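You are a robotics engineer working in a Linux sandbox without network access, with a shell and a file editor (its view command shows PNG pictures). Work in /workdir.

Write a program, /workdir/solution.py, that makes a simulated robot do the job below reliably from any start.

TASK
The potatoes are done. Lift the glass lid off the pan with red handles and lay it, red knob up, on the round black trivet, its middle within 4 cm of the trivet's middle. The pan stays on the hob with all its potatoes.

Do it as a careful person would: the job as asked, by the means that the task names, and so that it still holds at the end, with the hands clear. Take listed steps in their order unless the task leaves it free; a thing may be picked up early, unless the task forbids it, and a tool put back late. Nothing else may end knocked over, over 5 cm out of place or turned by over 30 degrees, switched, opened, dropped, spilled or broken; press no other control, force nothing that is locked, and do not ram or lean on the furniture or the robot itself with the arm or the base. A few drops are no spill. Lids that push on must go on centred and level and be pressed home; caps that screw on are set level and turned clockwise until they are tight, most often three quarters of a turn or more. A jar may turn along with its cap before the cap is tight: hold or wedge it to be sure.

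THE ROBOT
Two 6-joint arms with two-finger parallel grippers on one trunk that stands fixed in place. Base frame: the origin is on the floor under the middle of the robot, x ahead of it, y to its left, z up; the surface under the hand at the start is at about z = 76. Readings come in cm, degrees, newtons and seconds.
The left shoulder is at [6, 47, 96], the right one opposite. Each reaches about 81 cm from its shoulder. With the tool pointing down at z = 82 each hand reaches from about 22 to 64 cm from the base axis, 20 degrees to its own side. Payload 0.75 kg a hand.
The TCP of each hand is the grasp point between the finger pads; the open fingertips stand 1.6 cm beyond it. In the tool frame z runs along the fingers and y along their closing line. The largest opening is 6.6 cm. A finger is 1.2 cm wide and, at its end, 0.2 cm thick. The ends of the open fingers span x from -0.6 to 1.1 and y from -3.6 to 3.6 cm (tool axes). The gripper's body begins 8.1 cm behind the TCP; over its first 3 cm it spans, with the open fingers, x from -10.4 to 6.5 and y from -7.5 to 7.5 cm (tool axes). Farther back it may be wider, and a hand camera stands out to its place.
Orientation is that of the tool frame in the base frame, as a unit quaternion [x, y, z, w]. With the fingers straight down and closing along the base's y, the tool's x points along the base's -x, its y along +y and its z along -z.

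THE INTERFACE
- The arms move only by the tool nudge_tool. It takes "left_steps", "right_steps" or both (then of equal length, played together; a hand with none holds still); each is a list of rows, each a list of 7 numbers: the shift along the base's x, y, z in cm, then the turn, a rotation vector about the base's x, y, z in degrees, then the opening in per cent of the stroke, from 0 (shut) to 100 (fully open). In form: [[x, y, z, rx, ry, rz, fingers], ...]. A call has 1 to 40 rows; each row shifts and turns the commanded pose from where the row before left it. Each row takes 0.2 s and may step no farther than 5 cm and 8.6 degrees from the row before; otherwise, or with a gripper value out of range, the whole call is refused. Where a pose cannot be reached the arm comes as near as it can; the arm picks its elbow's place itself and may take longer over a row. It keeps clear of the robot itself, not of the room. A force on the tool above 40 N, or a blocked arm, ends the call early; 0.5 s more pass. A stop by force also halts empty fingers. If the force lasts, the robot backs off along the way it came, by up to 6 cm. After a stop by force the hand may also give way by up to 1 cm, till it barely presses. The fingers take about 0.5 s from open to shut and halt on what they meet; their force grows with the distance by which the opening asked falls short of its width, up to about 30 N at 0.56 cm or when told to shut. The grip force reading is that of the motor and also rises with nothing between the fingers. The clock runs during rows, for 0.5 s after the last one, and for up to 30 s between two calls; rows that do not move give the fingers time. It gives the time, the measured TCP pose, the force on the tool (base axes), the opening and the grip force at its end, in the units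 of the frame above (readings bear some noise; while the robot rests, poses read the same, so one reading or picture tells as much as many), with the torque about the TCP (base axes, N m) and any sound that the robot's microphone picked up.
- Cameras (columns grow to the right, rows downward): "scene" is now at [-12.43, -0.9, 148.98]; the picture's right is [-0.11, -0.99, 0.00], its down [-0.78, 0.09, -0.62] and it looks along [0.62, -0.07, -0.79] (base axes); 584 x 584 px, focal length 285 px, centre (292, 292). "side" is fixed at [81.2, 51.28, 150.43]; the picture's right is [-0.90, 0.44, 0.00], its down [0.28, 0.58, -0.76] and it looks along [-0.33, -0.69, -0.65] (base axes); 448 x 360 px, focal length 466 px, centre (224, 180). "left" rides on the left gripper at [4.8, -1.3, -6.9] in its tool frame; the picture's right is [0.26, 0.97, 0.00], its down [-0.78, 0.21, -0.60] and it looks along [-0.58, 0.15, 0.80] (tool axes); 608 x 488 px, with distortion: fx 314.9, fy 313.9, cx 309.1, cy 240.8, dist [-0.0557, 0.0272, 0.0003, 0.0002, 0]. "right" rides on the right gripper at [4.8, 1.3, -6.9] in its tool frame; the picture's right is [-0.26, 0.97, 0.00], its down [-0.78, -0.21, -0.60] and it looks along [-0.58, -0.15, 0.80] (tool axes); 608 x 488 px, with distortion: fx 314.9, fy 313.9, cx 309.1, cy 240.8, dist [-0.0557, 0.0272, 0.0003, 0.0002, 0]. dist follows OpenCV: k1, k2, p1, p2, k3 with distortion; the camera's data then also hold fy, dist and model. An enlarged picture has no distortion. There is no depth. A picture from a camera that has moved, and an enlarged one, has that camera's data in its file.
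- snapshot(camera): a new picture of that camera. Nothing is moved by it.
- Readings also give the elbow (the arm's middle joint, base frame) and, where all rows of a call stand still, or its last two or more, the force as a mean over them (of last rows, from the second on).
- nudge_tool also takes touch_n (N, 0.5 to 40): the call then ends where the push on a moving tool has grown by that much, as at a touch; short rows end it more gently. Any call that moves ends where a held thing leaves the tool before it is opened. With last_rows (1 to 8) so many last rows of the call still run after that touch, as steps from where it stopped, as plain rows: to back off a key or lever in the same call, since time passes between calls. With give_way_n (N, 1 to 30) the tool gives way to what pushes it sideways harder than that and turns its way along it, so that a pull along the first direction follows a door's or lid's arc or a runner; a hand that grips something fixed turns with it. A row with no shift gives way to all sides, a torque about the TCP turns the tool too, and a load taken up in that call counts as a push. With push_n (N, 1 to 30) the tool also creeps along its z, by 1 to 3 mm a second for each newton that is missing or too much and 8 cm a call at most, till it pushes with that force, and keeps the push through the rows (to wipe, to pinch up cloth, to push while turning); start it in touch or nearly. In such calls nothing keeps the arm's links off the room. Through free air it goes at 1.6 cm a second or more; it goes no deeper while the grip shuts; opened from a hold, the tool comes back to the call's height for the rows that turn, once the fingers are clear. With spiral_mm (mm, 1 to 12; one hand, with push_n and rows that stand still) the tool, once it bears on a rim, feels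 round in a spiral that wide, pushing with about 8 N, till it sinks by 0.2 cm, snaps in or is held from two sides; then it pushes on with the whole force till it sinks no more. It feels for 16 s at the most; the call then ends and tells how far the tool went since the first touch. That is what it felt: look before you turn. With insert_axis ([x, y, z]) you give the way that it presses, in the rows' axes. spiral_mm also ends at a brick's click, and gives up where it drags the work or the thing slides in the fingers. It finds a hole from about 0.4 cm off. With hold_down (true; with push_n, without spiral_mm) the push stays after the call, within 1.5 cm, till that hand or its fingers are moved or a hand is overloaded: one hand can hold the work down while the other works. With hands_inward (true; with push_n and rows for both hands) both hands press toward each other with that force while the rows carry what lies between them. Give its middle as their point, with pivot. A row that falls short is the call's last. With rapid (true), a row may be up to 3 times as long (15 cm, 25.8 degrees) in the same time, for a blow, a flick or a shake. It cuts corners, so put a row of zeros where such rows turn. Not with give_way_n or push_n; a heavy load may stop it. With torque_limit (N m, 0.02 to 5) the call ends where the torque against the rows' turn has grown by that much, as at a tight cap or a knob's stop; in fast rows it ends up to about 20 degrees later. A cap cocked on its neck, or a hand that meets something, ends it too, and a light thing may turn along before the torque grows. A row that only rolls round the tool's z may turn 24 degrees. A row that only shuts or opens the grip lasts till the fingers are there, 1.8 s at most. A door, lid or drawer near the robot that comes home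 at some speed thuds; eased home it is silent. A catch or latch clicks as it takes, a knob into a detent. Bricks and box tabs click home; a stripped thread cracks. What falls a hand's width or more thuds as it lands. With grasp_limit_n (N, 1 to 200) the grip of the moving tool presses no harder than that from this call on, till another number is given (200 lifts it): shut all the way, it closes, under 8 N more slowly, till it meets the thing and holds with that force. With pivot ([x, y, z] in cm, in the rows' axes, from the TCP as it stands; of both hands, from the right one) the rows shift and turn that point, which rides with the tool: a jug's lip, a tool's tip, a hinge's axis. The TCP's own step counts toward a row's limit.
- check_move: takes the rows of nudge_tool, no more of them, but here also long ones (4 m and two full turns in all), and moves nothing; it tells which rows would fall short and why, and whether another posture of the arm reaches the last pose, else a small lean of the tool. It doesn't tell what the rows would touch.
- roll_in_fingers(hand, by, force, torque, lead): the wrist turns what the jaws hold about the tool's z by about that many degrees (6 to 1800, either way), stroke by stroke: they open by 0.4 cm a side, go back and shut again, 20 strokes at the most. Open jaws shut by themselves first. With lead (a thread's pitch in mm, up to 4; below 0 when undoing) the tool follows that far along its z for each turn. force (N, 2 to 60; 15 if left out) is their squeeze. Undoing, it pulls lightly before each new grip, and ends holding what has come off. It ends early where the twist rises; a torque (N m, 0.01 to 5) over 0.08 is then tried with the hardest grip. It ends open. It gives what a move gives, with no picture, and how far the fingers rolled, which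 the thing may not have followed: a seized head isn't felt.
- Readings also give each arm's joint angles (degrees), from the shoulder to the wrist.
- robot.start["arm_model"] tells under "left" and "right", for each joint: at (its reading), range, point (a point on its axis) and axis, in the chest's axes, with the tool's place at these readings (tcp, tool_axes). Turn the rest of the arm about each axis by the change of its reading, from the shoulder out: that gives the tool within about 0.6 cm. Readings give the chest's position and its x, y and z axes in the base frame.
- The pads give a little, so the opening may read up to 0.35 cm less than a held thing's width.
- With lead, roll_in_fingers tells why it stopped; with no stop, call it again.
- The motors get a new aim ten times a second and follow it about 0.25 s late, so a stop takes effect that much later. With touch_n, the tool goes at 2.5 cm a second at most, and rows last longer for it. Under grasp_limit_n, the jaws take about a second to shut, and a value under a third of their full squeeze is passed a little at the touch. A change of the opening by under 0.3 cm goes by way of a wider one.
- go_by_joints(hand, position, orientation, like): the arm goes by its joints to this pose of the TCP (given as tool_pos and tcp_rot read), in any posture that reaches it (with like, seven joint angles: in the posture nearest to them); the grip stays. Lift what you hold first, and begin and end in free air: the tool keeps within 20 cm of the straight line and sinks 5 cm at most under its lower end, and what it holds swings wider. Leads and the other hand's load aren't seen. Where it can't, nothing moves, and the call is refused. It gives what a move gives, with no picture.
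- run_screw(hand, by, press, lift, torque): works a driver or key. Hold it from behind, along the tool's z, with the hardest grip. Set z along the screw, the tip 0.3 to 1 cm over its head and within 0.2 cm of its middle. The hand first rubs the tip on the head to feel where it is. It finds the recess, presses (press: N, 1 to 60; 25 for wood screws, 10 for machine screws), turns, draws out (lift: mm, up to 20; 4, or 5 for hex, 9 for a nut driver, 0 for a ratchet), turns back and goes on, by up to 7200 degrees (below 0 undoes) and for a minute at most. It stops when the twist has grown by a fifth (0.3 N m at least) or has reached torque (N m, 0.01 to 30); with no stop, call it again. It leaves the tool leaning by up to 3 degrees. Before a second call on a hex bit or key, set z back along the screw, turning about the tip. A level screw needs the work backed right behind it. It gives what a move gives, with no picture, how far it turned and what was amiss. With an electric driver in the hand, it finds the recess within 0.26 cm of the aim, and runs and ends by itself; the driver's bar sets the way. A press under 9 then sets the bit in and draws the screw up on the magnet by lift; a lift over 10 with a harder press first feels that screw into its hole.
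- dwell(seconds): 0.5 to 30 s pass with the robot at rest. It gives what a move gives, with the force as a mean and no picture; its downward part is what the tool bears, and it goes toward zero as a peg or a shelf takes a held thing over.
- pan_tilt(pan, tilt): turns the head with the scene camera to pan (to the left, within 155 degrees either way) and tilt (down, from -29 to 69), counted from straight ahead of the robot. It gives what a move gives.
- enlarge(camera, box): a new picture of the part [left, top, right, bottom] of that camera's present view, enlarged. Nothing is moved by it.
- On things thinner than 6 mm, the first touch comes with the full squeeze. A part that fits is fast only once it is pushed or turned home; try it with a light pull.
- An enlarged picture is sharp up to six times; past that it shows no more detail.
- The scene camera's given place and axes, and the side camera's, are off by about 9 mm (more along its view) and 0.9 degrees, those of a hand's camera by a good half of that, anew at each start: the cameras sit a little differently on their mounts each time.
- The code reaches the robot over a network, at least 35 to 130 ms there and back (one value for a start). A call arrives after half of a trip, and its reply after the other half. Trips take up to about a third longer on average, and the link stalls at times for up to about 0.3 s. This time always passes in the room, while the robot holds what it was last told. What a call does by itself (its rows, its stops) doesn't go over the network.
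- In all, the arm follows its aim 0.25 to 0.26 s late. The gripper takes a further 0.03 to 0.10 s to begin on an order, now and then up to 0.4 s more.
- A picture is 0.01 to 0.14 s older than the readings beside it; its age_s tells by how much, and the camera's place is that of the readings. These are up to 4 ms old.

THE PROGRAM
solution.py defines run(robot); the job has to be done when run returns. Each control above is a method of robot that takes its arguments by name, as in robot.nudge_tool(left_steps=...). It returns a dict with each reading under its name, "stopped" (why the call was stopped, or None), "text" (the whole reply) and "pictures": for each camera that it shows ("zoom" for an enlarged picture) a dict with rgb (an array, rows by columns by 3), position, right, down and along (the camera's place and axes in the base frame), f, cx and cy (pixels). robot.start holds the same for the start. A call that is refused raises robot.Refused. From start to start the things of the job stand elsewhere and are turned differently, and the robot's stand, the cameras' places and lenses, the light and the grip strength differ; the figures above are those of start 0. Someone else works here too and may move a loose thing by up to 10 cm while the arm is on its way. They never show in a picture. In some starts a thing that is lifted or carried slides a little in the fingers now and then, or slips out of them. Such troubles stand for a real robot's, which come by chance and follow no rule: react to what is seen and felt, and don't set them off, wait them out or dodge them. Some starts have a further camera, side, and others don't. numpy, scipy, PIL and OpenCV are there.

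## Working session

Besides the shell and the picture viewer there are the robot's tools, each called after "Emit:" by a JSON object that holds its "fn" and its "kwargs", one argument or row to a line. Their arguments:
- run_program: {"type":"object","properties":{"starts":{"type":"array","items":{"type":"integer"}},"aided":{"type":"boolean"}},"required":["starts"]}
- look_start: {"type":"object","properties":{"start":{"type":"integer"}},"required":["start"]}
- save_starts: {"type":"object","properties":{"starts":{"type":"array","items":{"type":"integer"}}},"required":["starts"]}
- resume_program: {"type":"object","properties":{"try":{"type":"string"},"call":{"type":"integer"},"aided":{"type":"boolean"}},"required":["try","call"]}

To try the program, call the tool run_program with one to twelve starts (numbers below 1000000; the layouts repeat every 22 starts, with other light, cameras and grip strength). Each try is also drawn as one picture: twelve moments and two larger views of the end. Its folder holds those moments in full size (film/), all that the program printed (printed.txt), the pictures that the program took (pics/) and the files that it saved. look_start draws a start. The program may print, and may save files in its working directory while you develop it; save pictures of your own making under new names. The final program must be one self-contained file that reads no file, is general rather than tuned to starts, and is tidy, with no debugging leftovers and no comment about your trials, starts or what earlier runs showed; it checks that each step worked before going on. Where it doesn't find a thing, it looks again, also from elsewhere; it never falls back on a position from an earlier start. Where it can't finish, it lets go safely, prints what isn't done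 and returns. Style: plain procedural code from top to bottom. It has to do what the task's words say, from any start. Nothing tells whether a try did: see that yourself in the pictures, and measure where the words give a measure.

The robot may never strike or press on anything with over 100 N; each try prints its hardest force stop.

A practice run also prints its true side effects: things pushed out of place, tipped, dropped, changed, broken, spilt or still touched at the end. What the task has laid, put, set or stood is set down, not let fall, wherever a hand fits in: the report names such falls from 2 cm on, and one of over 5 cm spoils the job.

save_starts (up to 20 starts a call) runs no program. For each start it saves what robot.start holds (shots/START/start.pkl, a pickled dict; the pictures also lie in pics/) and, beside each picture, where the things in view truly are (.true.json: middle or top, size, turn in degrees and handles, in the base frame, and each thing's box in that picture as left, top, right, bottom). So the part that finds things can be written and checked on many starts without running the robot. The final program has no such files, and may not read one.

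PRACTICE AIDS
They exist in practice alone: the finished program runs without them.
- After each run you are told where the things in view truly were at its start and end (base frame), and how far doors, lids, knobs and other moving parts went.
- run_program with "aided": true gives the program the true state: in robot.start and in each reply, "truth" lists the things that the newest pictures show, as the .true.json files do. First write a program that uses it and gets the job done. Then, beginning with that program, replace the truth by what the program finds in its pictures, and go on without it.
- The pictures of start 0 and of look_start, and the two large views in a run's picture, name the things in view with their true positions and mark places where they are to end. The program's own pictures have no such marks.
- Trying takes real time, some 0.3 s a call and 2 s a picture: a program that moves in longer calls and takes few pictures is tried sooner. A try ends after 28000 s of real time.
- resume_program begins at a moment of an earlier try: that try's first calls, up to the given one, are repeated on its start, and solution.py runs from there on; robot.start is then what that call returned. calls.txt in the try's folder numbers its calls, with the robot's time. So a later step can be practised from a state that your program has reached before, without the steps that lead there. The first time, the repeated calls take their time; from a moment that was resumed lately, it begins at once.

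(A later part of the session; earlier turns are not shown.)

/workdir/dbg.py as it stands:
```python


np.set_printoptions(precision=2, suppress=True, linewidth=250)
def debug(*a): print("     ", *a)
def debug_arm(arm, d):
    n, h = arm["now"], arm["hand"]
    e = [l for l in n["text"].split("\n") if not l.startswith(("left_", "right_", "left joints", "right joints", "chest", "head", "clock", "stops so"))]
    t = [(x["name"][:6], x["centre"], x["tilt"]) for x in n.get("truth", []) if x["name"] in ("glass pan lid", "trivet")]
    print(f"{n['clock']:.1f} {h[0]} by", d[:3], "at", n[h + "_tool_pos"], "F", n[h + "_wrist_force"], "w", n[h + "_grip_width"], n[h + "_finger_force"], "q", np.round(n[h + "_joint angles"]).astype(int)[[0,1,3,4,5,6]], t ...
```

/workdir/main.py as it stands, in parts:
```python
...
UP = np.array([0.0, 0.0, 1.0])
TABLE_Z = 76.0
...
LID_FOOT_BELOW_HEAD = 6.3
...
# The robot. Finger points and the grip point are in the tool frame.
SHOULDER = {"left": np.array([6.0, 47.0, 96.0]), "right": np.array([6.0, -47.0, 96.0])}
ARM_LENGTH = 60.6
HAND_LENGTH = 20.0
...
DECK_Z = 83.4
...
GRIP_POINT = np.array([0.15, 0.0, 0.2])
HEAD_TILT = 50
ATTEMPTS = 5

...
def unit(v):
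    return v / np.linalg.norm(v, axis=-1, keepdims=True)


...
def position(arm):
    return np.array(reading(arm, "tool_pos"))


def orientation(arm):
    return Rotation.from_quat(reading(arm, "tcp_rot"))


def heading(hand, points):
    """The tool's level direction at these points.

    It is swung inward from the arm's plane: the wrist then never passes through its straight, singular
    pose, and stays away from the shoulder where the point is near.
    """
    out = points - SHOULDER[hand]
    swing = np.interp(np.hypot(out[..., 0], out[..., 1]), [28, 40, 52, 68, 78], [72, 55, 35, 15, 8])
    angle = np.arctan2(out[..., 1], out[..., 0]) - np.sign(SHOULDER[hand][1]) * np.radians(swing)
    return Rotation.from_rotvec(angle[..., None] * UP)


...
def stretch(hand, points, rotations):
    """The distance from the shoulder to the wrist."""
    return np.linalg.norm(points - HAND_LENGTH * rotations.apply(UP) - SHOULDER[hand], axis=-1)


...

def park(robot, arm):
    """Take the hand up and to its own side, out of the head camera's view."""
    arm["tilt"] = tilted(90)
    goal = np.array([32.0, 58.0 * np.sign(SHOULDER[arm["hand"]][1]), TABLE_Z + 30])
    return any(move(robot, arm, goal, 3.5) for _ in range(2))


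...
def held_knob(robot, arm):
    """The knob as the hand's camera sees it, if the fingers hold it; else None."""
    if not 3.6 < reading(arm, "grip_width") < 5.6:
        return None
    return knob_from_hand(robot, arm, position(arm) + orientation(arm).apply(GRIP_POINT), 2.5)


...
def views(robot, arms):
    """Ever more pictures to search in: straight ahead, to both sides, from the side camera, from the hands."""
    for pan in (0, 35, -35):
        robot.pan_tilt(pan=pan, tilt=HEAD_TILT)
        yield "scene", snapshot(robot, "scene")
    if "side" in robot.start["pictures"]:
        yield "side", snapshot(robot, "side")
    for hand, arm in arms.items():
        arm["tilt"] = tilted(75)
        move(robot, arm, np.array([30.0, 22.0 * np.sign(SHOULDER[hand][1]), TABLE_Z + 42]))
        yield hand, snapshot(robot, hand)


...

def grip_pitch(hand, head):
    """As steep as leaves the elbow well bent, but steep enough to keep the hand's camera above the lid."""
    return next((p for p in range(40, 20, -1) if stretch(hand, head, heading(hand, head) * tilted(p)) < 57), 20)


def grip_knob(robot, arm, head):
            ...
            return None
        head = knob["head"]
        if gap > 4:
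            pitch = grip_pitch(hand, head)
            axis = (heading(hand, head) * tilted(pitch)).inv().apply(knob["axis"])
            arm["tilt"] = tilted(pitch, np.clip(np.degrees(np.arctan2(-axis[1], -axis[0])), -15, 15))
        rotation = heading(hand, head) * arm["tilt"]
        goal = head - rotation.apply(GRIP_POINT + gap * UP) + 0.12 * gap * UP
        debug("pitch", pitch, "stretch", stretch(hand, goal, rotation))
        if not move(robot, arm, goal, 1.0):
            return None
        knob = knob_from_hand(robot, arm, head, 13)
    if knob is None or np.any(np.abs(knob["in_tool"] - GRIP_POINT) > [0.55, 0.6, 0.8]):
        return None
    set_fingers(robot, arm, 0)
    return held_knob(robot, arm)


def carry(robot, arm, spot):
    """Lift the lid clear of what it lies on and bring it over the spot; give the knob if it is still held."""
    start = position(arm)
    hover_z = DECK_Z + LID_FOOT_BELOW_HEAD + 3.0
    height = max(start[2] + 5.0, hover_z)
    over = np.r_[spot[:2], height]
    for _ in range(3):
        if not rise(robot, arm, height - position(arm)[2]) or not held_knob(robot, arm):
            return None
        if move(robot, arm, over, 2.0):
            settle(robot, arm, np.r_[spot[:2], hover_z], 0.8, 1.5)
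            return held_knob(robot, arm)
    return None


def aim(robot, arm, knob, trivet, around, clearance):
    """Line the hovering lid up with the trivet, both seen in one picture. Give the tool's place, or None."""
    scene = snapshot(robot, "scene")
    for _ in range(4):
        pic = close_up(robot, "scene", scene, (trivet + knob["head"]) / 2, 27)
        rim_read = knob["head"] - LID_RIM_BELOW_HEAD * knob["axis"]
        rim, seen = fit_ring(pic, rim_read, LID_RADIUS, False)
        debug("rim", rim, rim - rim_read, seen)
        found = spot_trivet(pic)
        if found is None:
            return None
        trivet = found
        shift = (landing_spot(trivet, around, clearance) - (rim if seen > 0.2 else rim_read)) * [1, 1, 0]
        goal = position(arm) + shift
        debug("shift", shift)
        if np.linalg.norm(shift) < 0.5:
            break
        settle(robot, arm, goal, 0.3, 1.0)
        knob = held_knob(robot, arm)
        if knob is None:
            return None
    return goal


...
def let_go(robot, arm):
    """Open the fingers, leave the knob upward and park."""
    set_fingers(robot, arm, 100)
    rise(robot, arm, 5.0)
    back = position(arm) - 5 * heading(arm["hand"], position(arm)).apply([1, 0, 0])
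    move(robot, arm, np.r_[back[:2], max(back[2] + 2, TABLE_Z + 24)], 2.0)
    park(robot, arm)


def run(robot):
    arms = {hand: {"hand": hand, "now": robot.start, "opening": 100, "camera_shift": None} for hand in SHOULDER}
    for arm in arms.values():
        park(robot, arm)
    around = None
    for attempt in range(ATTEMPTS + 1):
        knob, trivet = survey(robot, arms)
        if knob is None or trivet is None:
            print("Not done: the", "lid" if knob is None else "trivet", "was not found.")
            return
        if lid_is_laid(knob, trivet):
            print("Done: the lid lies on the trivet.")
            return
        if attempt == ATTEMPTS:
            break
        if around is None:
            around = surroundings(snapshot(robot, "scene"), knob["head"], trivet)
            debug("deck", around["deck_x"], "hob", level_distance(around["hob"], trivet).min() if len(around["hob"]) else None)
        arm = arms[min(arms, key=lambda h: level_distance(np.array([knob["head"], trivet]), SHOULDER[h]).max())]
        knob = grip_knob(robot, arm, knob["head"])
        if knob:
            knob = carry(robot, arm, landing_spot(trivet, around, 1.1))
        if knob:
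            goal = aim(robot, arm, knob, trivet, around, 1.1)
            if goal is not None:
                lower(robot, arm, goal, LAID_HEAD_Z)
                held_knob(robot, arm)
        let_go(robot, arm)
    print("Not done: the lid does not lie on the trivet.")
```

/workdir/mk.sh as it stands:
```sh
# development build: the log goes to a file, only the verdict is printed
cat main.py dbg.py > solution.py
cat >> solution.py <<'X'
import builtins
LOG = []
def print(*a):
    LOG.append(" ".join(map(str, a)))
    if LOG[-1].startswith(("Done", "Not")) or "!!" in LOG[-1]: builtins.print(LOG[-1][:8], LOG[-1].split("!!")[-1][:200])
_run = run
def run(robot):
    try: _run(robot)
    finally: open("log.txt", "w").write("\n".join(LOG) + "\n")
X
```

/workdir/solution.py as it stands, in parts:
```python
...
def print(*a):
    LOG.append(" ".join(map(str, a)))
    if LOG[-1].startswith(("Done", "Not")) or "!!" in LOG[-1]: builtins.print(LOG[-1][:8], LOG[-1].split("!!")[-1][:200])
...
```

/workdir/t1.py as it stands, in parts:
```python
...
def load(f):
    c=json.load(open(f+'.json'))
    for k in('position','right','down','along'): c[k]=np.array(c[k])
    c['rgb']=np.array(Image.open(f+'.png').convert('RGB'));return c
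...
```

```bash
cd /workdir; cat > exp_head.py <<'X'
import numpy as np, pickle
from scipy.spatial.transform import Rotation
np.set_printoptions(precision=2, suppress=True, linewidth=250)
def chain(model, q):
    R = Rotation.identity(); t = np.zeros(3); pts = []; axs = []
    for p, a, at, qi in zip(model["point"], model["axis"], model["at"], q):
        if not any(a): continue
        p = R.apply(p) + t; a = R.apply(a)
        pts.append(p + [0, 0, 96]); axs.append(a)
        r = Rotation.from_rotvec(np.radians(qi - at) * a)
        R = r * R; t = r.apply(t - p) + p
    return np.array(pts), np.array(axs), R.apply(model["tcp"]) + t + [0, 0, 96]
MODEL = {'at': [43.07, 17.68, 0.0, 82.07, 0.0, 80.96, 42.93], 'point': [[6.0, -47.0, -4.81], [6.0, -47.0, 0.0], [6.0, -47.0, 0.0], [16.8, -36.9, 26.77], [31.2, -23.44, 23.39], [38.4, -16.71, 21.69], [38.31, -16.8, 11.22]], 'axis': [[0.0, 0.0, 1.0], [-0.6828, 0.7306, 0.0], [0.0, 0.0, 0.0], [-0.6828, 0.7306, 0.0], [0.72, 0.673, -0.1693], [-0.6828, 0.7306, 0.0001], [-0.0091, -0.0084, -0.9999]], 'tcp': [38.23, -16.88, 1.72]}
def torques(n, h="right"):
    pts, axs, tcp = chain(MODEL, n[h + "_joint angles"])
    F = np.array(n[h + "_wrist_force"]); T = np.array(n[h + "_ft_torque"])
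    return np.array([a @ (np.cross((tcp - p) / 100, F) + T) for p, a in zip(pts, axs)])
REC = []
def show(tag, n, h="right"):
    t = {x["name"][:3]: (x["centre"], x["tilt"]) for x in n.get("truth", []) if x["name"] in ("glass pan lid", "two-handled pan")}
    q = np.array(n[h + "_joint angles"])[[0, 1, 3, 4, 5, 6]]
    REC.append((tag, {k: v for k, v in n.items() if k != "pictures"}))
    print(tag, np.array(n[h + "_tool_pos"]), "F", n[h + "_wrist_force"], "q", q, "tau", torques(n, h), *t.values(), "STOP" if n["stopped"] else "")
X
cat exp_head.py > solution.py; cat >> solution.py <<'X'
def run(robot):
    n = robot.start; show("s", n)
    for i in range(14):
        n = robot.nudge_tool(right_steps=[[0, 0, 0.5, 0, 0, 0, 0]] * 2 + [[0] * 7] * 2)
        show(i + 1, n)
        if n["stopped"]: break
    pickle.dump(REC, open("rec.pkl", "wb"))
X
```

```text
(no output)
```

Emit:
{"fn": "resume_program", "kwargs": {
  "try": "007_start0",
  "call": 20,
  "aided": true
}}

```text
start 0: the program ran to its end; ended at 47 s after 14 calls; force stops 0; side effects: pan lid is still touched; pan lid does not stay where it was left; picture: runs/008_start0/film.png
truly, at the start (base frame, cm): glass pan lid middle [69.7, -9.7, 93.0], turned -90.0 degrees; trivet middle [29.5, -0.1, 76.9], turned -97.0 degrees; hob power key middle [51.3, -19.3, 82.2], slid to -0.0 (shut 0.0, open 0.2); more heat key middle [51.4, -11.0, 82.2], slid to -0.0 (shut 0.0, open 0.2); less heat key middle [51.5, 0.0, 82.2], slid to -0.0 (shut 0.0, open 0.2); induction hob middle [65.0, -9.9, 79.1], turned -90.0 degrees; two-handled pan middle [69.7, -9.7, 86.2], turned -107.0 degrees; teaspoon middle [65.5, -39.0, 76.7], turned -6.0 degrees; clear water bottle middle [77.2, -32.2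, 88.1], turned -90.0 degrees
truly, at the end (base frame, cm): glass pan lid middle [70.1, -9.5, 105.5], turned -91.0 degrees; trivet middle [29.5, -0.1, 76.9], turned -97.0 degrees; two-handled pan middle [69.7, -9.7, 86.2], turned -107.0 degrees; baby potato middle [74.0, -8.0, 84.1], turned -55.0 degrees; baby potato middle [67.2, -5.6, 84.2], turned -20.0 degrees; baby potato middle [71.2, -5.1, 84.0], turned -55.0 degrees; baby potato middle [65.7, -10.8, 83.9], turned -90.0 degrees; baby potato middle [68.1, -16.3, 84.0], turned -115.0 degrees; induction hob middle [65.0, -9.9, 79.1], turned -90.0 degrees; more heat key middle [51.4, -11.0, 82.2], slid to -0.0 (shut 0.0, open 0.2); clear water bottle middle [77.2, -32.2, 88.1], turned -90.0 degrees; less heat key middle [51.5, 0.0, 82.2], slid to -0.0 (shut 0.0, open 0.2); hob power key middle [51.3, -19.3, 82.2], slid to -0.0 (shut 0.0, open 0.2); serving plate middle [60.0, 52.3, 77.2], turned -90.0 degrees; teaspoon middle [65.5, -39.0, 76.7], turned -6.0 degrees
truly, parts that move: hob power key slides from 0 (shut) to 2 (open) mm: -0 at the start, -0 to -0 on the way, -0 at the end; more heat key slides from 0 (shut) to 2 (open) mm: -0 at the start, -0 to -0 on the way, -0 at the end; less heat key slides from 0 (shut) to 2 (open) mm: -0 at the start, -0 to -0 on the way, -0 at the end
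, 0) ([69.7, -9.7, 86.2], 0) 
1 [70.1  -9.95 96.  ] F [-20.0, -8.4, 0.1] q [ 26.6  50.6  50.9  43.5  19.1 -44.1] tau [ 1.72 -0.45  2.7  -0.14  1.66 -0.02] ([69.7, -9.6, 93.0], 0) ([69.7, -9.7, 86.2], 0) 
2 [70.07 -9.93 96.23] F [-23.1, -9.1, -3.9] q [ 26.6  50.7  49.9  40.3  20.5 -40.5] tau [ 2.53  2.52  5.03 -0.18  2.74  0.06] ([69.6, -9.6, 93.3], 1) ([69.7, -9.7, 86.2], 0) 
3 [70.12 -9.94 96.71] F [-7.7, -4.4, -4.6] q [ 26.6  50.7  48.7  37.3  21.7 -37.3] tau [ 0.25  3.61  3.65 -0.18  1.77  0.1 ] ([69.7, -9.6, 93.7], 1) ([69.7, -9.7, 86.2], 0) 
4 [70.19 -9.97 97.05] F [-16.5, -6.6, -7.7] q [ 26.6  50.7  47.8  34.7  22.6 -34.7] tau [ 1.69  5.21  5.68 -0.23  2.62  0.1 ] ([69.7, -9.7, 94.1], 2) ([69.7, -9.7, 86.2], 0) 
5 [70.26 -9.93 97.9 ] F [-15.1, -6.3, -8.5] q [ 26.6  50.7  46.   32.3  24.1 -32. ] tau [ 1.42  5.67  5.72 -0.28  2.61  0.05] ([69.8, -9.7, 94.9], 2) ([69.7, -9.7, 86.2], 0) 
6 [70.38 -9.84 98.86] F [-16.0, -7.3, -9.6] q [ 26.6  50.7  44.2  30.2  25.6 -29.7] tau [ 1.06  6.3   6.23 -0.36  2.86  0.06] ([69.9, -9.6, 95.9], 2) ([69.7, -9.7, 86.2], 0) 
7 [70.37 -9.81 99.61] F [-15.6, -7.1, -10.2] q [ 26.7  50.7  42.6  28.4  27.3 -27.7] tau [ 1.07  6.6   6.31 -0.33  2.93  0.08] ([69.9, -9.6, 96.6], 2) ([69.7, -9.7, 86.2], 0) 
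8 [ 70.42  -9.78 100.81] F [-16.2, -7.8, -10.2] q [ 26.7  50.7  40.4  26.7  29.1 -25.7] tau [ 0.89  6.33  6.16 -0.32  3.    0.07] ([70.0, -9.6, 97.8], 2) ([69.7, -9.7, 86.2], 0) 
9 [ 70.48  -9.74 102.35] F [-1.8, -0.2, -6.4] q [ 26.7  50.7  37.8  24.9  31.  -23.7] tau [ 0.5   4.5   3.02 -0.24  1.07 -0.03] ([70.1, -9.5, 99.4], 1) ([69.7, -9.7, 86.2], 0) 
10 [ 70.47  -9.75 103.66] F [-26.1, -12.1, -11.9] q [ 26.7  50.7  35.3  23.4  33.  -21.9] tau [ 1.79  6.26  7.19 -0.23  4.39  0.08] ([70.1, -9.6, 100.7], 1) ([69.7, -9.7, 86.2], 0) 
11 [ 70.39  -9.74 105.73] F [-34.5, -16.0, -10.9] q [ 26.7  50.8  31.7  22.   35.6 -20.2] tau [ 2.45  4.04  6.54 -0.02  5.11  0.06] ([70.0, -9.5, 102.8], 0) ([69.7, -9.7, 86.2], 0) 
12 [ 70.43  -9.73 106.82] F [-34.0, -15.5, -11.4] q [ 26.7  52.1  27.1  20.4  38.7 -18.2] tau [2.59 4.06 6.07 0.11 5.13 0.09] ([70.1, -9.5, 103.8], 0) ([69.7, -9.7, 86.2], 0) 
13 [ 70.45  -9.71 107.75] F [-27.2, -12.3, -10.7] q [ 26.7  54.   21.5  18.9  42.1 -16.3] tau [2.16 4.03 4.88 0.13 4.27 0.03] ([70.1, -9.5, 104.8], 0) ([69.7, -9.7, 86.2], 0) 
14 [ 70.45  -9.71 108.45] F [-15.9, -6.7, -5.4] q [ 26.7  56.1  16.   17.8  45.2 -14.7] tau [1.54 1.61 2.12 0.3  2.31 0.12] ([70.1, -9.5, 105.5], 0) ([69.7, -9.7, 86.2], 0)
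```

```bash
cd /workdir; python3 -c "
import pickle,numpy as np
np.set_printoptions(precision=2, suppress=True, linewidth=250)
from scipy.spatial.transform import Rotation as R
for t,n in pickle.load(open('runs/008_start0/rec.pkl','rb')):
    z=R.from_quat(n['right_tcp_rot']).apply([0,0,1])
    print(t,n['right_wrist_force'],n['right_ft_torque'],np.degrees(np.arcsin(-z[2])).round(1),n['right_elbow'])
print(n['text'])
"
```

```text
s [-12.7, -4.4, 3.9] [-0.19, -0.18, -0.07] 24.2 [30.08, -34.86, 110.26]
1 [-20.0, -8.4, 0.1] [0.09, -0.36, -0.32] 24.9 [30.21, -34.95, 110.25]
2 [-23.1, -9.1, -3.9] [0.18, -0.26, -0.22] 25.8 [30.21, -34.95, 110.25]
3 [-7.7, -4.4, -4.6] [0.01, 0.31, 0.21] 26.1 [30.21, -34.95, 110.25]
4 [-16.5, -6.6, -7.7] [0.22, -0.23, -0.18] 26.5 [30.21, -34.95, 110.25]
5 [-15.1, -6.3, -8.5] [0.21, -0.25, -0.13] 26.6 [30.21, -34.95, 110.25]
6 [-16.0, -7.3, -9.6] [0.2, -0.26, -0.17] 26.7 [30.21, -34.95, 110.25]
7 [-15.6, -7.1, -10.2] [0.24, -0.27, -0.17] 27.0 [30.21, -34.95, 110.25]
8 [-16.2, -7.8, -10.2] [0.27, -0.29, -0.12] 26.7 [30.21, -34.95, 110.25]
9 [-1.8, -0.2, -6.4] [0.05, -0.14, -0.04] 26.3 [30.21, -34.95, 110.25]
10 [-26.1, -12.1, -11.9] [0.27, -0.28, -0.13] 26.1 [30.21, -34.95, 110.25]
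11 [-34.5, -16.0, -10.9] [0.27, -0.28, -0.1] 25.4 [30.21, -34.95, 110.25]
12 [-34.0, -15.5, -11.4] [0.31, -0.28, -0.1] 25.3 [30.35, -34.69, 109.67]
13 [-27.2, -12.3, -10.7] [0.29, -0.32, -0.05] 25.3 [30.68, -34.64, 108.89]
14 [-15.9, -6.7, -5.4] [0.26, -0.15, -0.07] 25.2 [31.16, -34.25, 107.7]
clock: 46.8
left_tool_pos: [31.95, 58.01, 106.64]
left_tcp_rot: [0.41, 0.912, -0.013, 0.001]
left_wrist_force: [-0.9, -1.2, 0.3]
left_ft_torque: [0.02, 0.01, 0.04]
left_grip_width: 6.6
left_finger_force: 0.1
left_joint angles: [-23.7, -14.0, 0.0, 103.9, 1.0, 91.1, -72.1]
left_elbow: [4.74, 46.6, 126.65]
right_tool_pos: [70.45, -9.71, 108.45]
right_tcp_rot: [-0.264, 0.802, 0.204, 0.496]
right_wrist_force: [-15.9, -6.7, -5.4]
right_ft_torque: [0.26, -0.15, -0.07]
right_grip_width: 4.78
right_finger_force: 30.0
right_joint angles: [26.7, 56.1, 0.0, 16.0, 17.8, 45.2, -14.7]
right_elbow: [31.16, -34.25, 107.7]
right hand out of reach, approached as far as the arm can: row 2 (row 2: the arm is stretched; short by 0.4 cm and 0.0 degrees)
right joints allow a turn about the tool's z of: [190.0, -160.0]
chest position: [0.01, 0.01, 95.99]
chest axes: [[1.0, 0.0, -0.0001], [0.0, 1.0, 0.0], [0.0001, 0.0, 1.0]]
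head pan, tilt: [-0.1, 50.0]
```

```bash
cd /workdir; cat > fr.py <<'X'
from exp_head import *
def Jv(q):
    pts, axs, tcp = chain(MODEL, q)
    return np.array([np.cross(a, (tcp - p) / 100) for p, a in zip(pts, axs)]).T, tcp
def Q(q6): return np.r_[q6[:2], 0, q6[2:]]
if __name__ == "__main__":
    for q in ([26.6,50.7,51,43.5,19,-44],[26.6,50.7,40.4,26.7,29.1,-25.7],[26.7,50.8,31.7,22,35.6,-20.2],[24,33,66,53,24,-54],[16,20,96,90,35,-106]):
        J, tcp = Jv(Q(q)); P = np.linalg.pinv(J.T)
        az = np.radians(q[0]); B = np.array([[np.cos(az), np.sin(az), 0], [-np.sin(az), np.cos(az), 0], [0, 0, 1]])
        print(q, tcp); print(B @ P)
        P3 = np.linalg.inv(J[:, :3].T); print(B @ P3)
X
python3 fr.py; ls runs/006_start0 runs/005_start0; head -c 2500 runs/006_start0/log.txt 2>/dev/null || head -c 2500 runs/006_start0/printed.txt
```

```text
[26.6, 50.7, 51, 43.5, 19, -44] [70.08 -9.91 95.86]
[[ 0.58  3.7  -4.89  0.41 -3.47  0.  ]
 [ 1.35  0.26 -0.39  0.12 -0.04 -0.  ]
 [-0.04 -1.32 -0.1   0.02  0.2  -0.  ]]
[[ 0.    4.4  -6.93]
 [ 1.35  0.27 -0.42]
 [ 0.   -1.36  0.01]]
[26.6, 50.7, 40.4, 26.7, 29.1, -25.7] [ 70.45  -9.85 100.81]
[[ 0.45  3.57 -4.11  0.28 -4.54  0.  ]
 [ 1.35  0.24 -0.3   0.17 -0.18 -0.  ]
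 [ 0.   -1.04 -0.47  0.05 -0.05 -0.  ]]
[[ 0.    5.04 -7.91]
 [ 1.35  0.3  -0.46]
 [ 0.   -1.02 -0.51]]
[26.7, 50.8, 31.7, 22, 35.6, -20.2] [ 70.39  -9.74 105.7 ]
[[ 0.41  3.51 -3.63  0.2  -5.34  0.  ]
 [ 1.34  0.23 -0.26  0.2  -0.26 -0.  ]
 [ 0.03 -0.77 -0.75  0.06 -0.44  0.  ]]
[[ 0.    5.88 -9.25]
 [ 1.35  0.34 -0.54]
 [-0.   -0.58 -1.21]]
[24, 33, 66, 53, 24, -54] [ 65.69 -13.32 105.54]
[[ 0.51  3.1  -3.91  0.5  -2.55  0.  ]
 [ 1.46  0.35 -0.48  0.16 -0.01 -0.  ]
 [ 0.02 -0.98 -0.66  0.09 -0.13 -0.  ]]
[[ 0.    3.63 -5.28]
 [ 1.47  0.35 -0.5 ]
 [ 0.   -0.96 -0.74]]
[16, 20, 96, 90, 35, -106] [ 58.14 -20.12 101.84]
[[ 0.43  2.53 -3.46  0.86 -1.51  0.  ]
 [ 1.71  0.62 -0.79  0.2   0.1  -0.  ]
 [-0.07 -1.37 -0.45  0.11  0.24 -0.  ]]
[[ 0.    2.95 -4.07]
 [ 1.74  0.59 -0.81]
 [ 0.   -1.44 -0.41]]
runs/005_start0:
calls.txt
film
film.png
printed.txt
solution.py

runs/006_start0:
calls.txt
film
film.png
pics
printed.txt
solution.py
in d 50.2 D 66.0 z 103.3 Fr -16 Fz 2 |F| 16 28.6 79.1 78.3 20.2
  3.0 d 53.0 D 68.9 z 103.4 Fr -20 Fz 1 |F| 20 34.5 68.9 67.5 21.1
  2.0 d 55.0 D 70.9 z 103.2 Fr -22 Fz 0 |F| 22 39.2 60.9 59.8 22.5
  2.0 d 57.0 D 73.0 z 103.2 Fr -25 Fz -0 |F| 25 44.7 51.0 51.2 24.9
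  1.0 d 57.9 D 73.9 z 103.2 Fr -27 Fz -1 |F| 27 47.6 45.5 47.1 26.4
  1.0 d 58.8 D 74.9 z 103.1 Fr -30 Fz -2 |F| 30 51.3 38.7 42.5 28.6
  0.7 d 59.5 D 75.7 z 103.0 Fr -31 Fz -2 |F| 31 54.5 32.7 39.3 30.7
  0.7 d 60.3 D 76.4 z 103.0 Fr -26 Fz -0 |F| 27 59.6 22.7 34.6 34.7
  0.5 d 60.5 D 76.7 z 103.0 Fr -11 Fz 3 |F| 12 63.6 14.8 31.7 37.8
 -0.5 d 60.2 D 76.6 z 99.8 Fr 30 Fz -4 |F| 31 62.1 22.6 34.7 34.8
 -0.7 d 59.6 D 76.0 z 99.8 Fr 36 Fz -3 |F| 36 57.6 31.4 38.7 31.4
 -0.7 d 58.9 D 75.3 z 99.9 Fr 34 Fz -3 |F| 35 54.3 37.6 42.2 29.1
 -1.0 d 58.0 D 74.3 z 100.0 Fr 32 Fz -3 |F| 33 50.5 44.5 46.5 26.9
 -1.0 d 57.1 D 73.3 z 100.2 Fr 30 Fz -3 |F| 30 47.4 50.3 50.9 25.2
 -2.0 d 55.2 D 71.4 z 100.5 Fr 26 Fz -4 |F| 27 42.0 59.8 59.3 22.9
 -2.0 d 53.2 D 69.3 z 100.7 Fr 24 Fz -4 |F| 24 37.2 68.1 67.4 21.4
```

```bash
cd /workdir; cat > exp_head2.py <<'X'
def Jv(q):
    pts, axs, tcp = chain(MODEL, q)
    return np.array([np.cross(a, (tcp - p) / 100) for p, a in zip(pts, axs)]).T
def show(tag, n, h="right", load=6.2):
    t = {x["name"][:3]: (x["centre"][2], x["tilt"]) for x in n.get("truth", []) if x["name"] in ("glass pan lid",)}
    q7 = n[h + "_joint angles"]; q = np.array(q7)[[1, 3, 5]]
    REC.append((tag, {k: v for k, v in n.items() if k != "pictures"}))
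    F = np.array(n[h + "_wrist_force"]); p = np.array(n[h + "_tool_pos"]); az = np.radians(q7[0])
    Fr = F[0] * np.cos(az) + F[1] * np.sin(az)
    print(tag, "D %.1f z %.1f Fr %.0f Fz %.0f" % (np.hypot(p[0] - 6, p[1] + 47), p[2], Fr, F[2]), q, *t.values(), "STOP" if n["stopped"] else "")
def go(robot, dr, dz, rows=2, rest=1, az=np.radians(29)):
    return robot.nudge_tool(right_steps=[[dr * np.cos(az) / rows, dr * np.sin(az) / rows, dz / rows, 0, 0, 0, 0]] * rows + [[0] * 7] * rest)
X
cat exp_head.py exp_head2.py > solution.py; cat >> solution.py <<'X'
def run(robot):
    n = robot.start; show("s", n)
    n = go(robot, 0, 9, 12); show("up", n)
    for i in range(22):
        n = go(robot, -1, 0)
        show(i + 1, n)
        if n["stopped"] or n["right_tool_pos"][2] < 97.3: break
    pickle.dump(REC, open("rec.pkl", "wb"))
X
```

```text
(no output)
```

Emit:
{"fn": "resume_program", "kwargs": {
  "try": "007_start0",
  "call": 20,
  "aided": true
}}

```text
start 0: the program ran to its end; ended at 32 s after 2 calls; force stops 1, the hardest at 40 N; side effects: pan lid is still touched; picture: runs/009_start0/film.png
truly, at the start (base frame, cm): glass pan lid middle [69.7, -9.7, 93.0], turned -90.0 degrees; trivet middle [29.5, -0.1, 76.9], turned -97.0 degrees; hob power key middle [51.3, -19.3, 82.2], slid to -0.0 (shut 0.0, open 0.2); more heat key middle [51.4, -11.0, 82.2], slid to -0.0 (shut 0.0, open 0.2); less heat key middle [51.5, 0.0, 82.2], slid to -0.0 (shut 0.0, open 0.2); induction hob middle [65.0, -9.9, 79.1], turned -90.0 degrees; two-handled pan middle [69.7, -9.7, 86.2], turned -107.0 degrees; teaspoon middle [65.5, -39.0, 76.7], turned -6.0 degrees; clear water bottle middle [77.2, -32.2, 88.1], turned -90.0 degrees
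truly, at the end (base frame, cm): glass pan lid middle [69.4, -9.8, 96.2], turned -90.0 degrees; trivet middle [29.5, -0.1, 76.9], turned -97.0 degrees; two-handled pan middle [69.7, -9.7, 86.2], turned -107.0 degrees; baby potato middle [67.2, -5.7, 84.2], turned -20.0 degrees; baby potato middle [65.7, -10.8, 83.9], turned -90.0 degrees; baby potato middle [68.1, -16.3, 84.0], turned -115.0 degrees; induction hob middle [65.0, -9.9, 79.1], turned -90.0 degrees; more heat key middle [51.4, -11.0, 82.2], slid to -0.0 (shut 0.0, open 0.2); less heat key middle [51.5, 0.0, 82.2], slid to -0.0 (shut 0.0, open 0.2); hob power key middle [51.3, -19.3, 82.2], slid to -0.0 (shut 0.0, open 0.2); clear water bottle middle [77.2, -32.2, 88.1], turned -90.0 degrees; teaspoon middle [65.5, -39.0, 76.7], turned -6.0 degrees; blue bottle cap middle [82.5, -40.0, 76.8], turned -90.0 degrees; serving plate middle [60.0, 52.3, 77.2], turned -90.0 degrees
truly, parts that move: hob power key slides from 0 (shut) to 2 (open) mm: -0 at the start, -0 to -0 on the way, -0 at the end; more heat key slides from 0 (shut) to 2 (open) mm: -0 at the start, -0 to -0 on the way, -0 at the end; less heat key slides from 0 (shut) to 2 (open) mm: -0 at the start, -0 to -0 on the way, -0 at the end
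s D 74.1 z 96.0 Fr -13 Fz 4 [50.6 51.4 18.2] (93.0, 0) 
up D 74.4 z 102.5 Fr -25 Fz -11 [50.7 37.4 31.5] (99.5, 1) 
1 D 73.9 z 99.2 Fr -20 Fz -5 [50.6 42.2 29.8] (96.2, 4) STOP
```

```bash
cd /workdir; cat > co.py <<'X'
from fr import *
from scipy.optimize import least_squares
def chainR(q):
    R = Rotation.identity(); t = np.zeros(3)
    for p, a, at, qi in zip(MODEL["point"], MODEL["axis"], MODEL["at"], q):
        if not any(a): continue
        p = R.apply(p) + t; a = R.apply(a)
        r = Rotation.from_rotvec(np.radians(qi - at) * a / np.linalg.norm(a))
        R = r * R; t = r.apply(t - p) + p
    return R.apply(MODEL["tcp"]) + t + [0, 0, 96], R * Rotation.from_matrix(np.array([[-1.0, -0.0015, 0.0084], [-0.0016, 1.0, -0.0084], [-0.0083, -0.0084, -0.9999]]).T)
def wrist(q2, q4, pitch, swing):
    want = Rotation.from_euler("ZY", [swing, 90 + pitch], degrees=True)
    f = least_squares(lambda w: (chainR([0, q2, 0, q4, *w])[1] * want.inv()).as_rotvec(), [70, max(swing, 20), -70])
    return np.r_[0, q2, 0, q4, f.x]
if __name__ == "__main__":
  for q2, q4 in ((58, 28), (50, 37), (40, 50), (33, 66), (20, 96)):
    for swing in (10, 30, 45, 60, 75, 90):
        q = wrist(q2, q4, 22, swing); J, tcp = Jv(q); P = np.linalg.pinv(J.T)
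        F = P[:, 1] * 7 - P[:, 2] * 5 + [0, 0, -6.2]
        print(q2, q4, swing, q[4:].round(), "D %.1f z %.1f" % (np.hypot(tcp[0] - 6, tcp[1] + 47), tcp[2]), P[:, 1], P[:, 2], P[:,0], "|F| %.0f" % np.linalg.norm(F))
X
python3 co.py
```

```text
58 28 10 [ 20.  28. -22.] D 76.8 z 101.4 [ 4.35  0.2  -0.89] [-4.59 -0.24 -0.58] [0.5  1.3  0.01] |F| 54
58 28 30 [ 47.  39. -52.] D 75.1 z 101.4 [ 3.08  0.44 -0.93] [-3.38 -0.49 -0.6 ] [0.9  1.42 0.01] |F| 40
58 28 45 [ 57.  51. -65.] D 72.8 z 101.4 [ 2.19  0.46 -0.98] [-2.5  -0.52 -0.61] [0.79 1.51 0.  ] |F| 30
58 28 60 [ 63.  64. -74.] D 69.7 z 101.4 [ 1.57  0.43 -1.04] [-1.88 -0.48 -0.63] [ 0.54  1.58 -0.01] |F| 24
58 28 75 [ 66.  78. -81.] D 65.8 z 101.4 [ 1.15  0.38 -1.13] [-1.52 -0.43 -0.65] [ 0.25  1.62 -0.03] |F| 20
58 28 90 [ 68.  92. -86.] D 61.4 z 101.4 [ 0.87  0.32 -1.24] [-1.33 -0.39 -0.68] [-0.08  1.66 -0.05] |F| 18
50 37 10 [ 21.  27. -23.] D 75.1 z 104.8 [ 3.96  0.19 -0.79] [-4.38 -0.23 -0.71] [0.4  1.33 0.02] |F| 50
50 37 30 [ 48.  39. -53.] D 73.4 z 104.8 [ 3.05  0.44 -0.86] [-3.53 -0.53 -0.72] [0.74 1.43 0.03] |F| 40
50 37 45 [ 58.  51. -66.] D 71.1 z 104.8 [ 2.32  0.5  -0.92] [-2.76 -0.59 -0.72] [0.68 1.52 0.02] |F| 32
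50 37 60 [ 64.  64. -75.] D 67.9 z 104.8 [ 1.75  0.49 -1.  ] [-2.16 -0.57 -0.72] [ 0.48  1.6  -0.  ] |F| 26
50 37 75 [ 67.  77. -81.] D 64.1 z 104.8 [ 1.34  0.45 -1.09] [-1.77 -0.52 -0.74] [ 0.21  1.66 -0.03] |F| 22
50 37 90 [ 68.  91. -87.] D 59.7 z 104.8 [ 1.05  0.39 -1.21] [-1.56 -0.47 -0.77] [-0.09  1.7  -0.06] |F| 19
40 50 10 [ 23.  24. -25.] D 72.2 z 107.7 [ 3.56  0.18 -0.76] [-4.06 -0.24 -0.8 ] [0.33 1.38 0.03] |F| 46
40 50 30 [ 51.  37. -57.] D 70.5 z 107.7 [ 2.95  0.45 -0.83] [-3.53 -0.56 -0.82] [0.61 1.47 0.04] |F| 40
40 50 45 [ 60.  49. -69.] D 68.2 z 107.7 [ 2.39  0.54 -0.89] [-2.92 -0.65 -0.82] [0.57 1.56 0.03] |F| 33
40 50 60 [ 65.  62. -78.] D 65.1 z 107.7 [ 1.9   0.56 -0.97] [-2.38 -0.65 -0.82] [0.41 1.65 0.  ] |F| 28
40 50 75 [ 67.  76. -84.] D 61.3 z 107.7 [ 1.52  0.53 -1.07] [-1.99 -0.61 -0.84] [ 0.18  1.73 -0.03] |F| 24
40 50 90 [ 68.  90. -90.] D 56.9 z 107.7 [ 1.24  0.47 -1.2 ] [-1.78 -0.56 -0.88] [-0.1   1.79 -0.07] |F| 21
33 66 10 [ 35.  16. -38.] D 69.3 z 105.7 [ 3.33  0.18 -0.96] [-4.05 -0.27 -0.65] [0.37 1.43 0.03] |F| 45
33 66 30 [ 62.  32. -70.] D 67.6 z 105.7 [ 2.86  0.46 -0.99] [-3.68 -0.62 -0.69] [0.56 1.51 0.01] |F| 40
33 66 45 [ 68.  45. -81.] D 65.4 z 105.7 [ 2.4   0.58 -1.04] [-3.12 -0.74 -0.71] [ 0.53  1.62 -0.01] |F| 35
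33 66 60 [ 70.  59. -87.] D 62.3 z 105.7 [ 1.97  0.61 -1.11] [-2.6  -0.76 -0.74] [ 0.4   1.72 -0.02] |F| 30
33 66 75 [ 70.  73. -93.] D 58.6 z 105.7 [ 1.61  0.59 -1.19] [-2.21 -0.72 -0.77] [ 0.19  1.82 -0.04] |F| 26
33 66 90 [ 68.  87. -98.] D 54.2 z 105.7 [ 1.33  0.54 -1.31] [-1.99 -0.66 -0.82] [-0.07  1.9  -0.07] |F| 23
20 96 10 [ 111.   10. -115.] D 61.1 z 101.5 [ 3.    0.19 -1.36] [-4.03 -0.18 -0.36] [-0.01  1.5  -0.04] |F| 43
20 96 30 [  92.   28. -104.] D 59.6 z 101.5 [ 2.69  0.52 -1.38] [-3.68 -0.66 -0.41] [ 0.37  1.63 -0.06] |F| 40
20 96 45 [  86.   41. -105.] D 57.4 z 101.5 [ 2.35  0.67 -1.41] [-3.21 -0.86 -0.46] [ 0.45  1.79 -0.08] |F| 36
20 96 60 [  81.   54. -107.] D 54.5 z 101.5 [ 1.99  0.74 -1.46] [-2.74 -0.94 -0.52] [ 0.39  1.97 -0.09] |F| 32
20 96 75 [  75.   68. -110.] D 50.9 z 101.5 [ 1.65  0.74 -1.55] [-2.36 -0.92 -0.59] [ 0.23  2.13 -0.1 ] |F| 29
20 96 90 [  70.   81. -114.] D 46.7 z 101.5 [ 1.36  0.69 -1.66] [-2.11 -0.84 -0.66] [-0.01  2.27 -0.1 ] |F| 26
```

```bash
cd /workdir; cp main.py main_v1.py; python3 - <<'X'
s = open("main.py").read()
a = s.index("def heading(hand, points):"); b = s.index("def park(robot, arm):")
new = '''def heading(arm, points):
    """The tool's level direction at these points.

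    It is swung inward from the line to the shoulder: the wrist then never passes through its straight,
    singular pose, and stays away from the shoulder where the point is near.
    """
    out = points - arm["shoulder"]
    swing = np.interp(np.hypot(out[..., 0], out[..., 1]), [28, 40, 52, 68, 78], [72, 55, 35, 15, 8])
    swing = np.radians(np.maximum(swing, arm["least_swing"]))
    return Rotation.from_rotvec((np.arctan2(out[..., 1], out[..., 0]) - arm["side"] * swing)[..., None] * UP)


def tilted(pitch, roll=0.0):
    """The tool's turn from its heading, with the fingers pointing pitch degrees below the level."""
    return Rotation.from_euler("YZ", [90 + pitch, roll], degrees=True)


def arm_shape(arm, points, rotations):
    """The upper arm's rise above the level and the elbow's bend, in degrees, at these poses of the tool."""
    wrist = points - HAND_LENGTH * rotations.apply(UP) - arm["shoulder"]
    half_bend = np.arccos(np.minimum(np.linalg.norm(wrist, axis=-1) / ARM_LENGTH, 1.0))
    return np.degrees(np.arcsin(unit(wrist)[..., 2]) + half_bend), np.degrees(2 * half_bend)


def play(robot, arm, rows):
    """Run rows of shifts and turns with the present opening; False if they were cut short."""
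    for first in range(0, len(rows), 40):
        steps = [[*map(float, row), arm["opening"]] for row in rows[first:first + 40]]
        arm["now"] = robot.nudge_tool(**{arm["hand"] + "_steps": steps})
        debug_arm(arm, np.sum(rows, 0))
        if arm["now"]["stopped"] or arm["hand"] + " hand out of reach" in arm["now"]["text"]:
            return False
    return True


def follow(robot, arm, poses, pace):
    """Follow poses(share) from share 0 to 1, gently at both ends; pace is in cm a row.

    The elbow is slowed as it straightens, because there its friction reads as a large force on the tool.
    """
    shares = np.linspace(0, 1, 201)
    points, rotations = poses(shares)
    bend = arm_shape(arm, points, rotations)[1]
    effort = np.max([np.linalg.norm(np.diff(points, axis=0), axis=1) / pace,
                     np.degrees((rotations[1:] * rotations[:-1].inv()).magnitude()) / min(3.5 * pace, 5.5),
                     np.abs(np.diff(bend)) / np.maximum(bend[1:] / 22, 1.0)], axis=0)
    effort = np.r_[0, np.cumsum(effort + 1e-6)]
    time = np.linspace(0, 1, int(1.2 * effort[-1]) + 3)
    eased = time - 0.5 * np.sin(2 * np.pi * time) / (2 * np.pi)
    points, rotations = poses(np.interp(eased * effort[-1], effort, shares))
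    turns = (rotations[1:] * rotations[:-1].inv()).as_rotvec(degrees=True)
    return play(robot, arm, np.c_[np.diff(points, axis=0), turns])


def move(robot, arm, goal, pace=3.0):
    """Go straight to the goal, ending in the arm's tilt."""
    start = position(arm)
    tilt = heading(arm, start).inv() * orientation(arm)
    turn = (arm["tilt"] * tilt.inv()).as_rotvec()

    def poses(shares):
        points = start + shares[:, None] * (goal - start)
        return points, heading(arm, points) * Rotation.from_rotvec(shares[:, None] * turn) * tilt

    return follow(robot, arm, poses, pace)


def settle(robot, arm, goal, tolerance, pace):
    """Move, and make up for what the soft joints fall short."""
    for _ in range(4):
        if not move(robot, arm, goal, pace):
            return False
        if np.linalg.norm(position(arm) - goal) < tolerance:
            break
    return True


def set_fingers(robot, arm, opening):
    arm["opening"] = opening
    play(robot, arm, np.zeros((4, 6)))


def rise(robot, arm, height):
    """Raise the tool as steeply as lets the shoulder and the elbow both lift: their frictions then cancel."""
    start, rotation = position(arm), orientation(arm)
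    inward = unit((arm["shoulder"] - start) * [1, 1, 0])
    goals = start + height * UP + np.arange(0, 4, 0.05)[:, None] * inward
    upper, bend = arm_shape(arm, goals, rotation)
    goal = goals[np.argmax((upper > arm_shape(arm, start, rotation)[0] + 0.3 * height) & (bend > 10))]
    debug("rise", arm_shape(arm, start, rotation), arm_shape(arm, goal, rotation))
    return follow(robot, arm, lambda shares: (start + shares[:, None] * (goal - start),
                                              Rotation.identity(len(shares)) * rotation), 0.8)


def swing_in(robot, arm, height):
    """Swing the hand inward at the wrist while it rises by that much; the elbow keeps its bend.

    A nearly straight arm cannot draw a load back without its friction tripping the force stop; with the
    wrist bent it can.
    """
    start, rotation = position(arm), orientation(arm)
    fingers = HAND_LENGTH * rotation.apply(UP)
    level = np.linalg.norm(fingers[:2])
    wrist = start - fingers - arm["shoulder"]
    way = unit((start - arm["shoulder"]) * [1, 1, 0])
    first = np.arccos(fingers @ way / level)
    more = max(np.radians(CARRY_SWING) - first, 0.0)

    def poses(shares):
        swing = first + shares * more
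        out = level * np.cos(swing) + np.sqrt(wrist @ wrist - (wrist[2] + shares * height) ** 2
                                              - (level * np.sin(swing)) ** 2)
        points = start + (out - out[0])[:, None] * way + shares[:, None] * height * UP
        return points, Rotation.from_rotvec(-arm["side"] * more * shares[:, None] * UP) * rotation

    arm["least_swing"] = CARRY_SWING
    return follow(robot, arm, poses, 1.0)


'''
s = s[:a] + new + s[b:]
s = s.replace("HEAD_TILT = 50\n", "CARRY_SWING = 48\nHEAD_TILT = 50\n")
s = s.replace('''    arm["tilt"] = tilted(90)
    goal = np.array([32.0, 58.0 * np.sign(SHOULDER[arm["hand"]][1]), TABLE_Z + 30])''', '''    arm["tilt"], arm["least_swing"] = tilted(90), 0
    goal = np.array([32.0, 58.0 * arm["side"], TABLE_Z + 30])''')
s = s.replace("22.0 * np.sign(SHOULDER[hand][1])", '22.0 * arm["side"]')
s = s.replace("def grip_pitch(hand, head):", "def grip_pitch(arm, head):")
s = s.replace("if stretch(hand, head, heading(hand, head) * tilted(p)) < 57), 20)", "if arm_shape(arm, head, heading(arm, head) * tilted(p))[1] > 40), 20)")
s = s.replace("grip_pitch(hand, head)", "grip_pitch(arm, head)").replace("heading(hand, head)", "heading(arm, head)")
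s = s.replace('stretch(hand, goal, rotation)', 'arm_shape(arm, goal, rotation)').replace('heading(arm["hand"], position(arm))', 'heading(arm, position(arm))')
a = s.index("def carry("); b = s.index("def aim(")
s = s[:a] + '''def carry(robot, arm, spot):
    """Lift the lid clear of what it lies on and bring it over the spot; give the knob if it is still held."""
    start = position(arm)
    hover_z = DECK_Z + LID_FOOT_BELOW_HEAD + 3.0
    height = max(start[2] + 5.0, hover_z)
    if not rise(robot, arm, 9.0) or not held_knob(robot, arm):
        return None
    if not swing_in(robot, arm, 5.0) or not held_knob(robot, arm):
        return None
    over = np.r_[spot[:2], height]
    for share in (0.1, 0.15, 0.25, 0.4, 1.0):
        goal = position(arm) + share * (over - position(arm))
        if not move(robot, arm, np.r_[goal[:2], max(height, goal[2])], 2.0):
            return None
    settle(robot, arm, np.r_[spot[:2], hover_z], 0.8, 1.5)
    return held_knob(robot, arm)


''' + s[b:]
s = s.replace('''    rise(robot, arm, 5.0)
''', '''    rise(robot, arm, 7.0)
''')
s = s.replace('''    arms = {hand: {"hand": hand, "now": robot.start, "opening": 100, "camera_shift": None} for hand in SHOULDER}
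''', '''    arms = {hand: {"hand": hand, "side": side, "shoulder": SHOULDER * [1, side, 1], "now": robot.start,
                   "opening": 100, "camera_shift": None} for hand, side in (("left", 1), ("right", -1))}
''')
s = s.replace('SHOULDER = {"left": np.array([6.0, 47.0, 96.0]), "right": np.array([6.0, -47.0, 96.0])}', 'SHOULDER = np.array([6.0, 47.0, 96.0])')
s = s.replace("SHOULDER[h]).max())]", 'arms[h]["shoulder"]).max())]')
s = s.replace("ATTEMPTS = 5", "ATTEMPTS = 1")
open("main.py", "w").write(s)
d = open("dbg.py").read()
d = d[:d.index("def debug_arm")] + '''def debug_arm(arm, d):
    n, h = arm["now"], arm["hand"]
    e = [l[:110] for l in n["text"].split("\\n") if not l.startswith(("left_", "right_", "left joints", "right joints", "chest", "head", "clock", "stops so"))]
    t = [(*x["centre"], x["tilt"]) for x in n.get("truth", []) if x["name"] in ("glass pan lid",)]
    print(f"{n['clock']:.1f} {h[0]} by", d[:3].round(1), "at", np.round(n[h + "_tool_pos"], 1), "F", round(float(np.linalg.norm(n[h + "_wrist_force"]))), n[h + "_wrist_force"][2], "w", n[h + "_grip_width"], "q", np.round(n[h + "_joint angles"]).astype(int)[[0,1,3,4,5,6]], *t, "!!" if e or n["stopped"] else "", e or n["stopped"] or "")
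'''
open("dbg.py", "w").write(d)
X
grep -n "SHOULDER\|stretch" main.py; sh mk.sh; python3 -c "import solution"
```

```text
24:SHOULDER = np.array([6.0, 47.0, 96.0])
519:        debug("pitch", pitch, "stretch", arm_shape(arm, goal, rotation))
602:    arms = {hand: {"hand": hand, "side": side, "shoulder": SHOULDER * [1, side, 1], "now": robot.start,
```

Emit:
{"fn": "run_program", "kwargs": {
  "starts": [0,4],
  "aided": true
}}

```text
start 0: the program ran to its end; ended at 57 s after 33 calls; force stops 1, the hardest at 40 N; side effects: pan lid was dropped, not set down; glass pan lid was let fall 12 cm into its place; picture: runs/010_start0/film.png
truly, at the start (base frame, cm): glass pan lid middle [69.7, -9.7, 93.0], turned -90.0 degrees; trivet middle [29.5, -0.1, 76.9], turned -97.0 degrees; hob power key middle [51.3, -19.3, 82.2], slid to -0.0 (shut 0.0, open 0.2); more heat key middle [51.4, -11.0, 82.2], slid to -0.0 (shut 0.0, open 0.2); less heat key middle [51.5, 0.0, 82.2], slid to -0.0 (shut 0.0, open 0.2); induction hob middle [65.0, -9.9, 79.1], turned -90.0 degrees; two-handled pan middle [69.7, -9.7, 86.2], turned -107.0 degrees; teaspoon middle [65.5, -39.0, 76.7], turned -6.0 degrees; clear water bottle middle [77.2, -32.2, 88.1], turned -90.0 degrees
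truly, at the end (base frame, cm): glass pan lid middle [45.3, -8.8, 85.2], turned -41.0 degrees; trivet middle [29.1, 0.0, 76.9], turned -97.0 degrees; skimmer middle [51.5, -56.0, 76.9], turned 88.0 degrees; serving plate middle [60.0, 52.3, 77.2], turned -90.0 degrees
truly, parts that move: hob power key slides from 0 (shut) to 2 (open) mm: -0 at the start, -0 to -0 on the way, -0 at the end; more heat key slides from 0 (shut) to 2 (open) mm: -0 at the start, -0 to -0 on the way, -0 at the end; less heat key slides from 0 (shut) to 2 (open) mm: -0 at the start, -0 to -0 on the way, -0 at the end
37.6 r b  ['stopped in row 3 (right hand): the force on the tool passed its limit at 40 N (the readings are from after the']
Not done Not done: the lid does not lie on the trivet.

start 4: the program ran to its end; ended at 57 s after 32 calls; force stops 0; side effects: glass pan lid was let fall 2 cm into its place; picture: runs/010_start4/film.png
truly, at the start (base frame, cm): glass pan lid middle [74.7, -9.7, 93.0], turned -90.0 degrees; trivet middle [32.5, -10.6, 76.9], turned -3.0 degrees; less heat key middle [56.5, 0.0, 82.2], slid to -0.0 (shut 0.0, open 0.2); hob power key middle [56.3, -19.3, 82.2], slid to -0.0 (shut 0.0, open 0.2); skimmer middle [56.5, -56.0, 76.9], turned 88.0 degrees; more heat key middle [56.4, -11.0, 82.2], slid to -0.0 (shut 0.0, open 0.2); teaspoon middle [70.5, -39.0, 76.7], turned -6.0 degrees; right table drawer middle [44.9, -60.0, 66.1], slid to 0.0 (shut 0.0, open 32.0); sauce bowl middle [76.0, -52.5, 79.4], turned -90.0 degrees; clear water bottle middle [82.2, -32.2, 88.1], turned -90.0 degrees; induction hob middle [70.0, -9.9, 79.1], turned -90.0 degrees; two-handled pan middle [74.8, -9.7, 86.2], turned -107.0 degrees
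truly, at the end (base frame, cm): glass pan lid middle [69.8, -11.8, 93.7], turned -65.0 degrees; trivet middle [32.5, -10.6, 76.9], turned -3.0 degrees; two-handled pan middle [74.4, -9.8, 86.2], turned -107.0 degrees; hob power key middle [56.3, -19.3, 82.2], slid to -0.0 (shut 0.0, open 0.2); more heat key middle [56.4, -11.0, 82.2], slid to -0.0 (shut 0.0, open 0.2); clear water bottle middle [82.2, -32.2, 88.1], turned -90.0 degrees; induction hob middle [70.0, -9.9, 79.1], turned -90.0 degrees; less heat key middle [56.5, 0.0, 82.2], slid to -0.0 (shut 0.0, open 0.2); teaspoon middle [70.5, -39.0, 76.7], turned -6.0 degrees; blue bottle cap middle [87.5, -40.0, 76.8], turned -90.0 degrees; sauce bowl middle [76.0, -52.5, 79.4], turned -90.0 degrees; serving plate middle [65.0, 59.1, 77.2], turned -90.0 degrees
truly, parts that move: less heat key slides from 0 (shut) to 2 (open) mm: -0 at the start, -0 to -0 on the way, -0 at the end; hob power key slides from 0 (shut) to 2 (open) mm: -0 at the start, -0 to -0 on the way, -0 at the end; more heat key slides from 0 (shut) to 2 (open) mm: -0 at the start, -0 to -0 on the way, -0 at the end; right table drawer slides from 0 (shut) to 320 (open) mm: 0 at the start, 0 to 0 on the way, 0 at the end
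39.1 r b  ['right hand out of reach, approached as far as the arm can: row 10 (row 10: the arm is stretched; short by 0.9 ', 'stopped in row 11 (right hand): the arm was blocked; the commanded pose is now the 
52.0 r b  ['right hand out of reach, approached as far as the arm can: row 18 (row 18: joint 3 at its end (1 is at the sho']
54.9 r b  ['right hand out of reach, approached as far as the arm can: row 12 (row 12: joint 3 at its end (1 is at the sho']
Not done Not done: the lid does not lie on the trivet.
```

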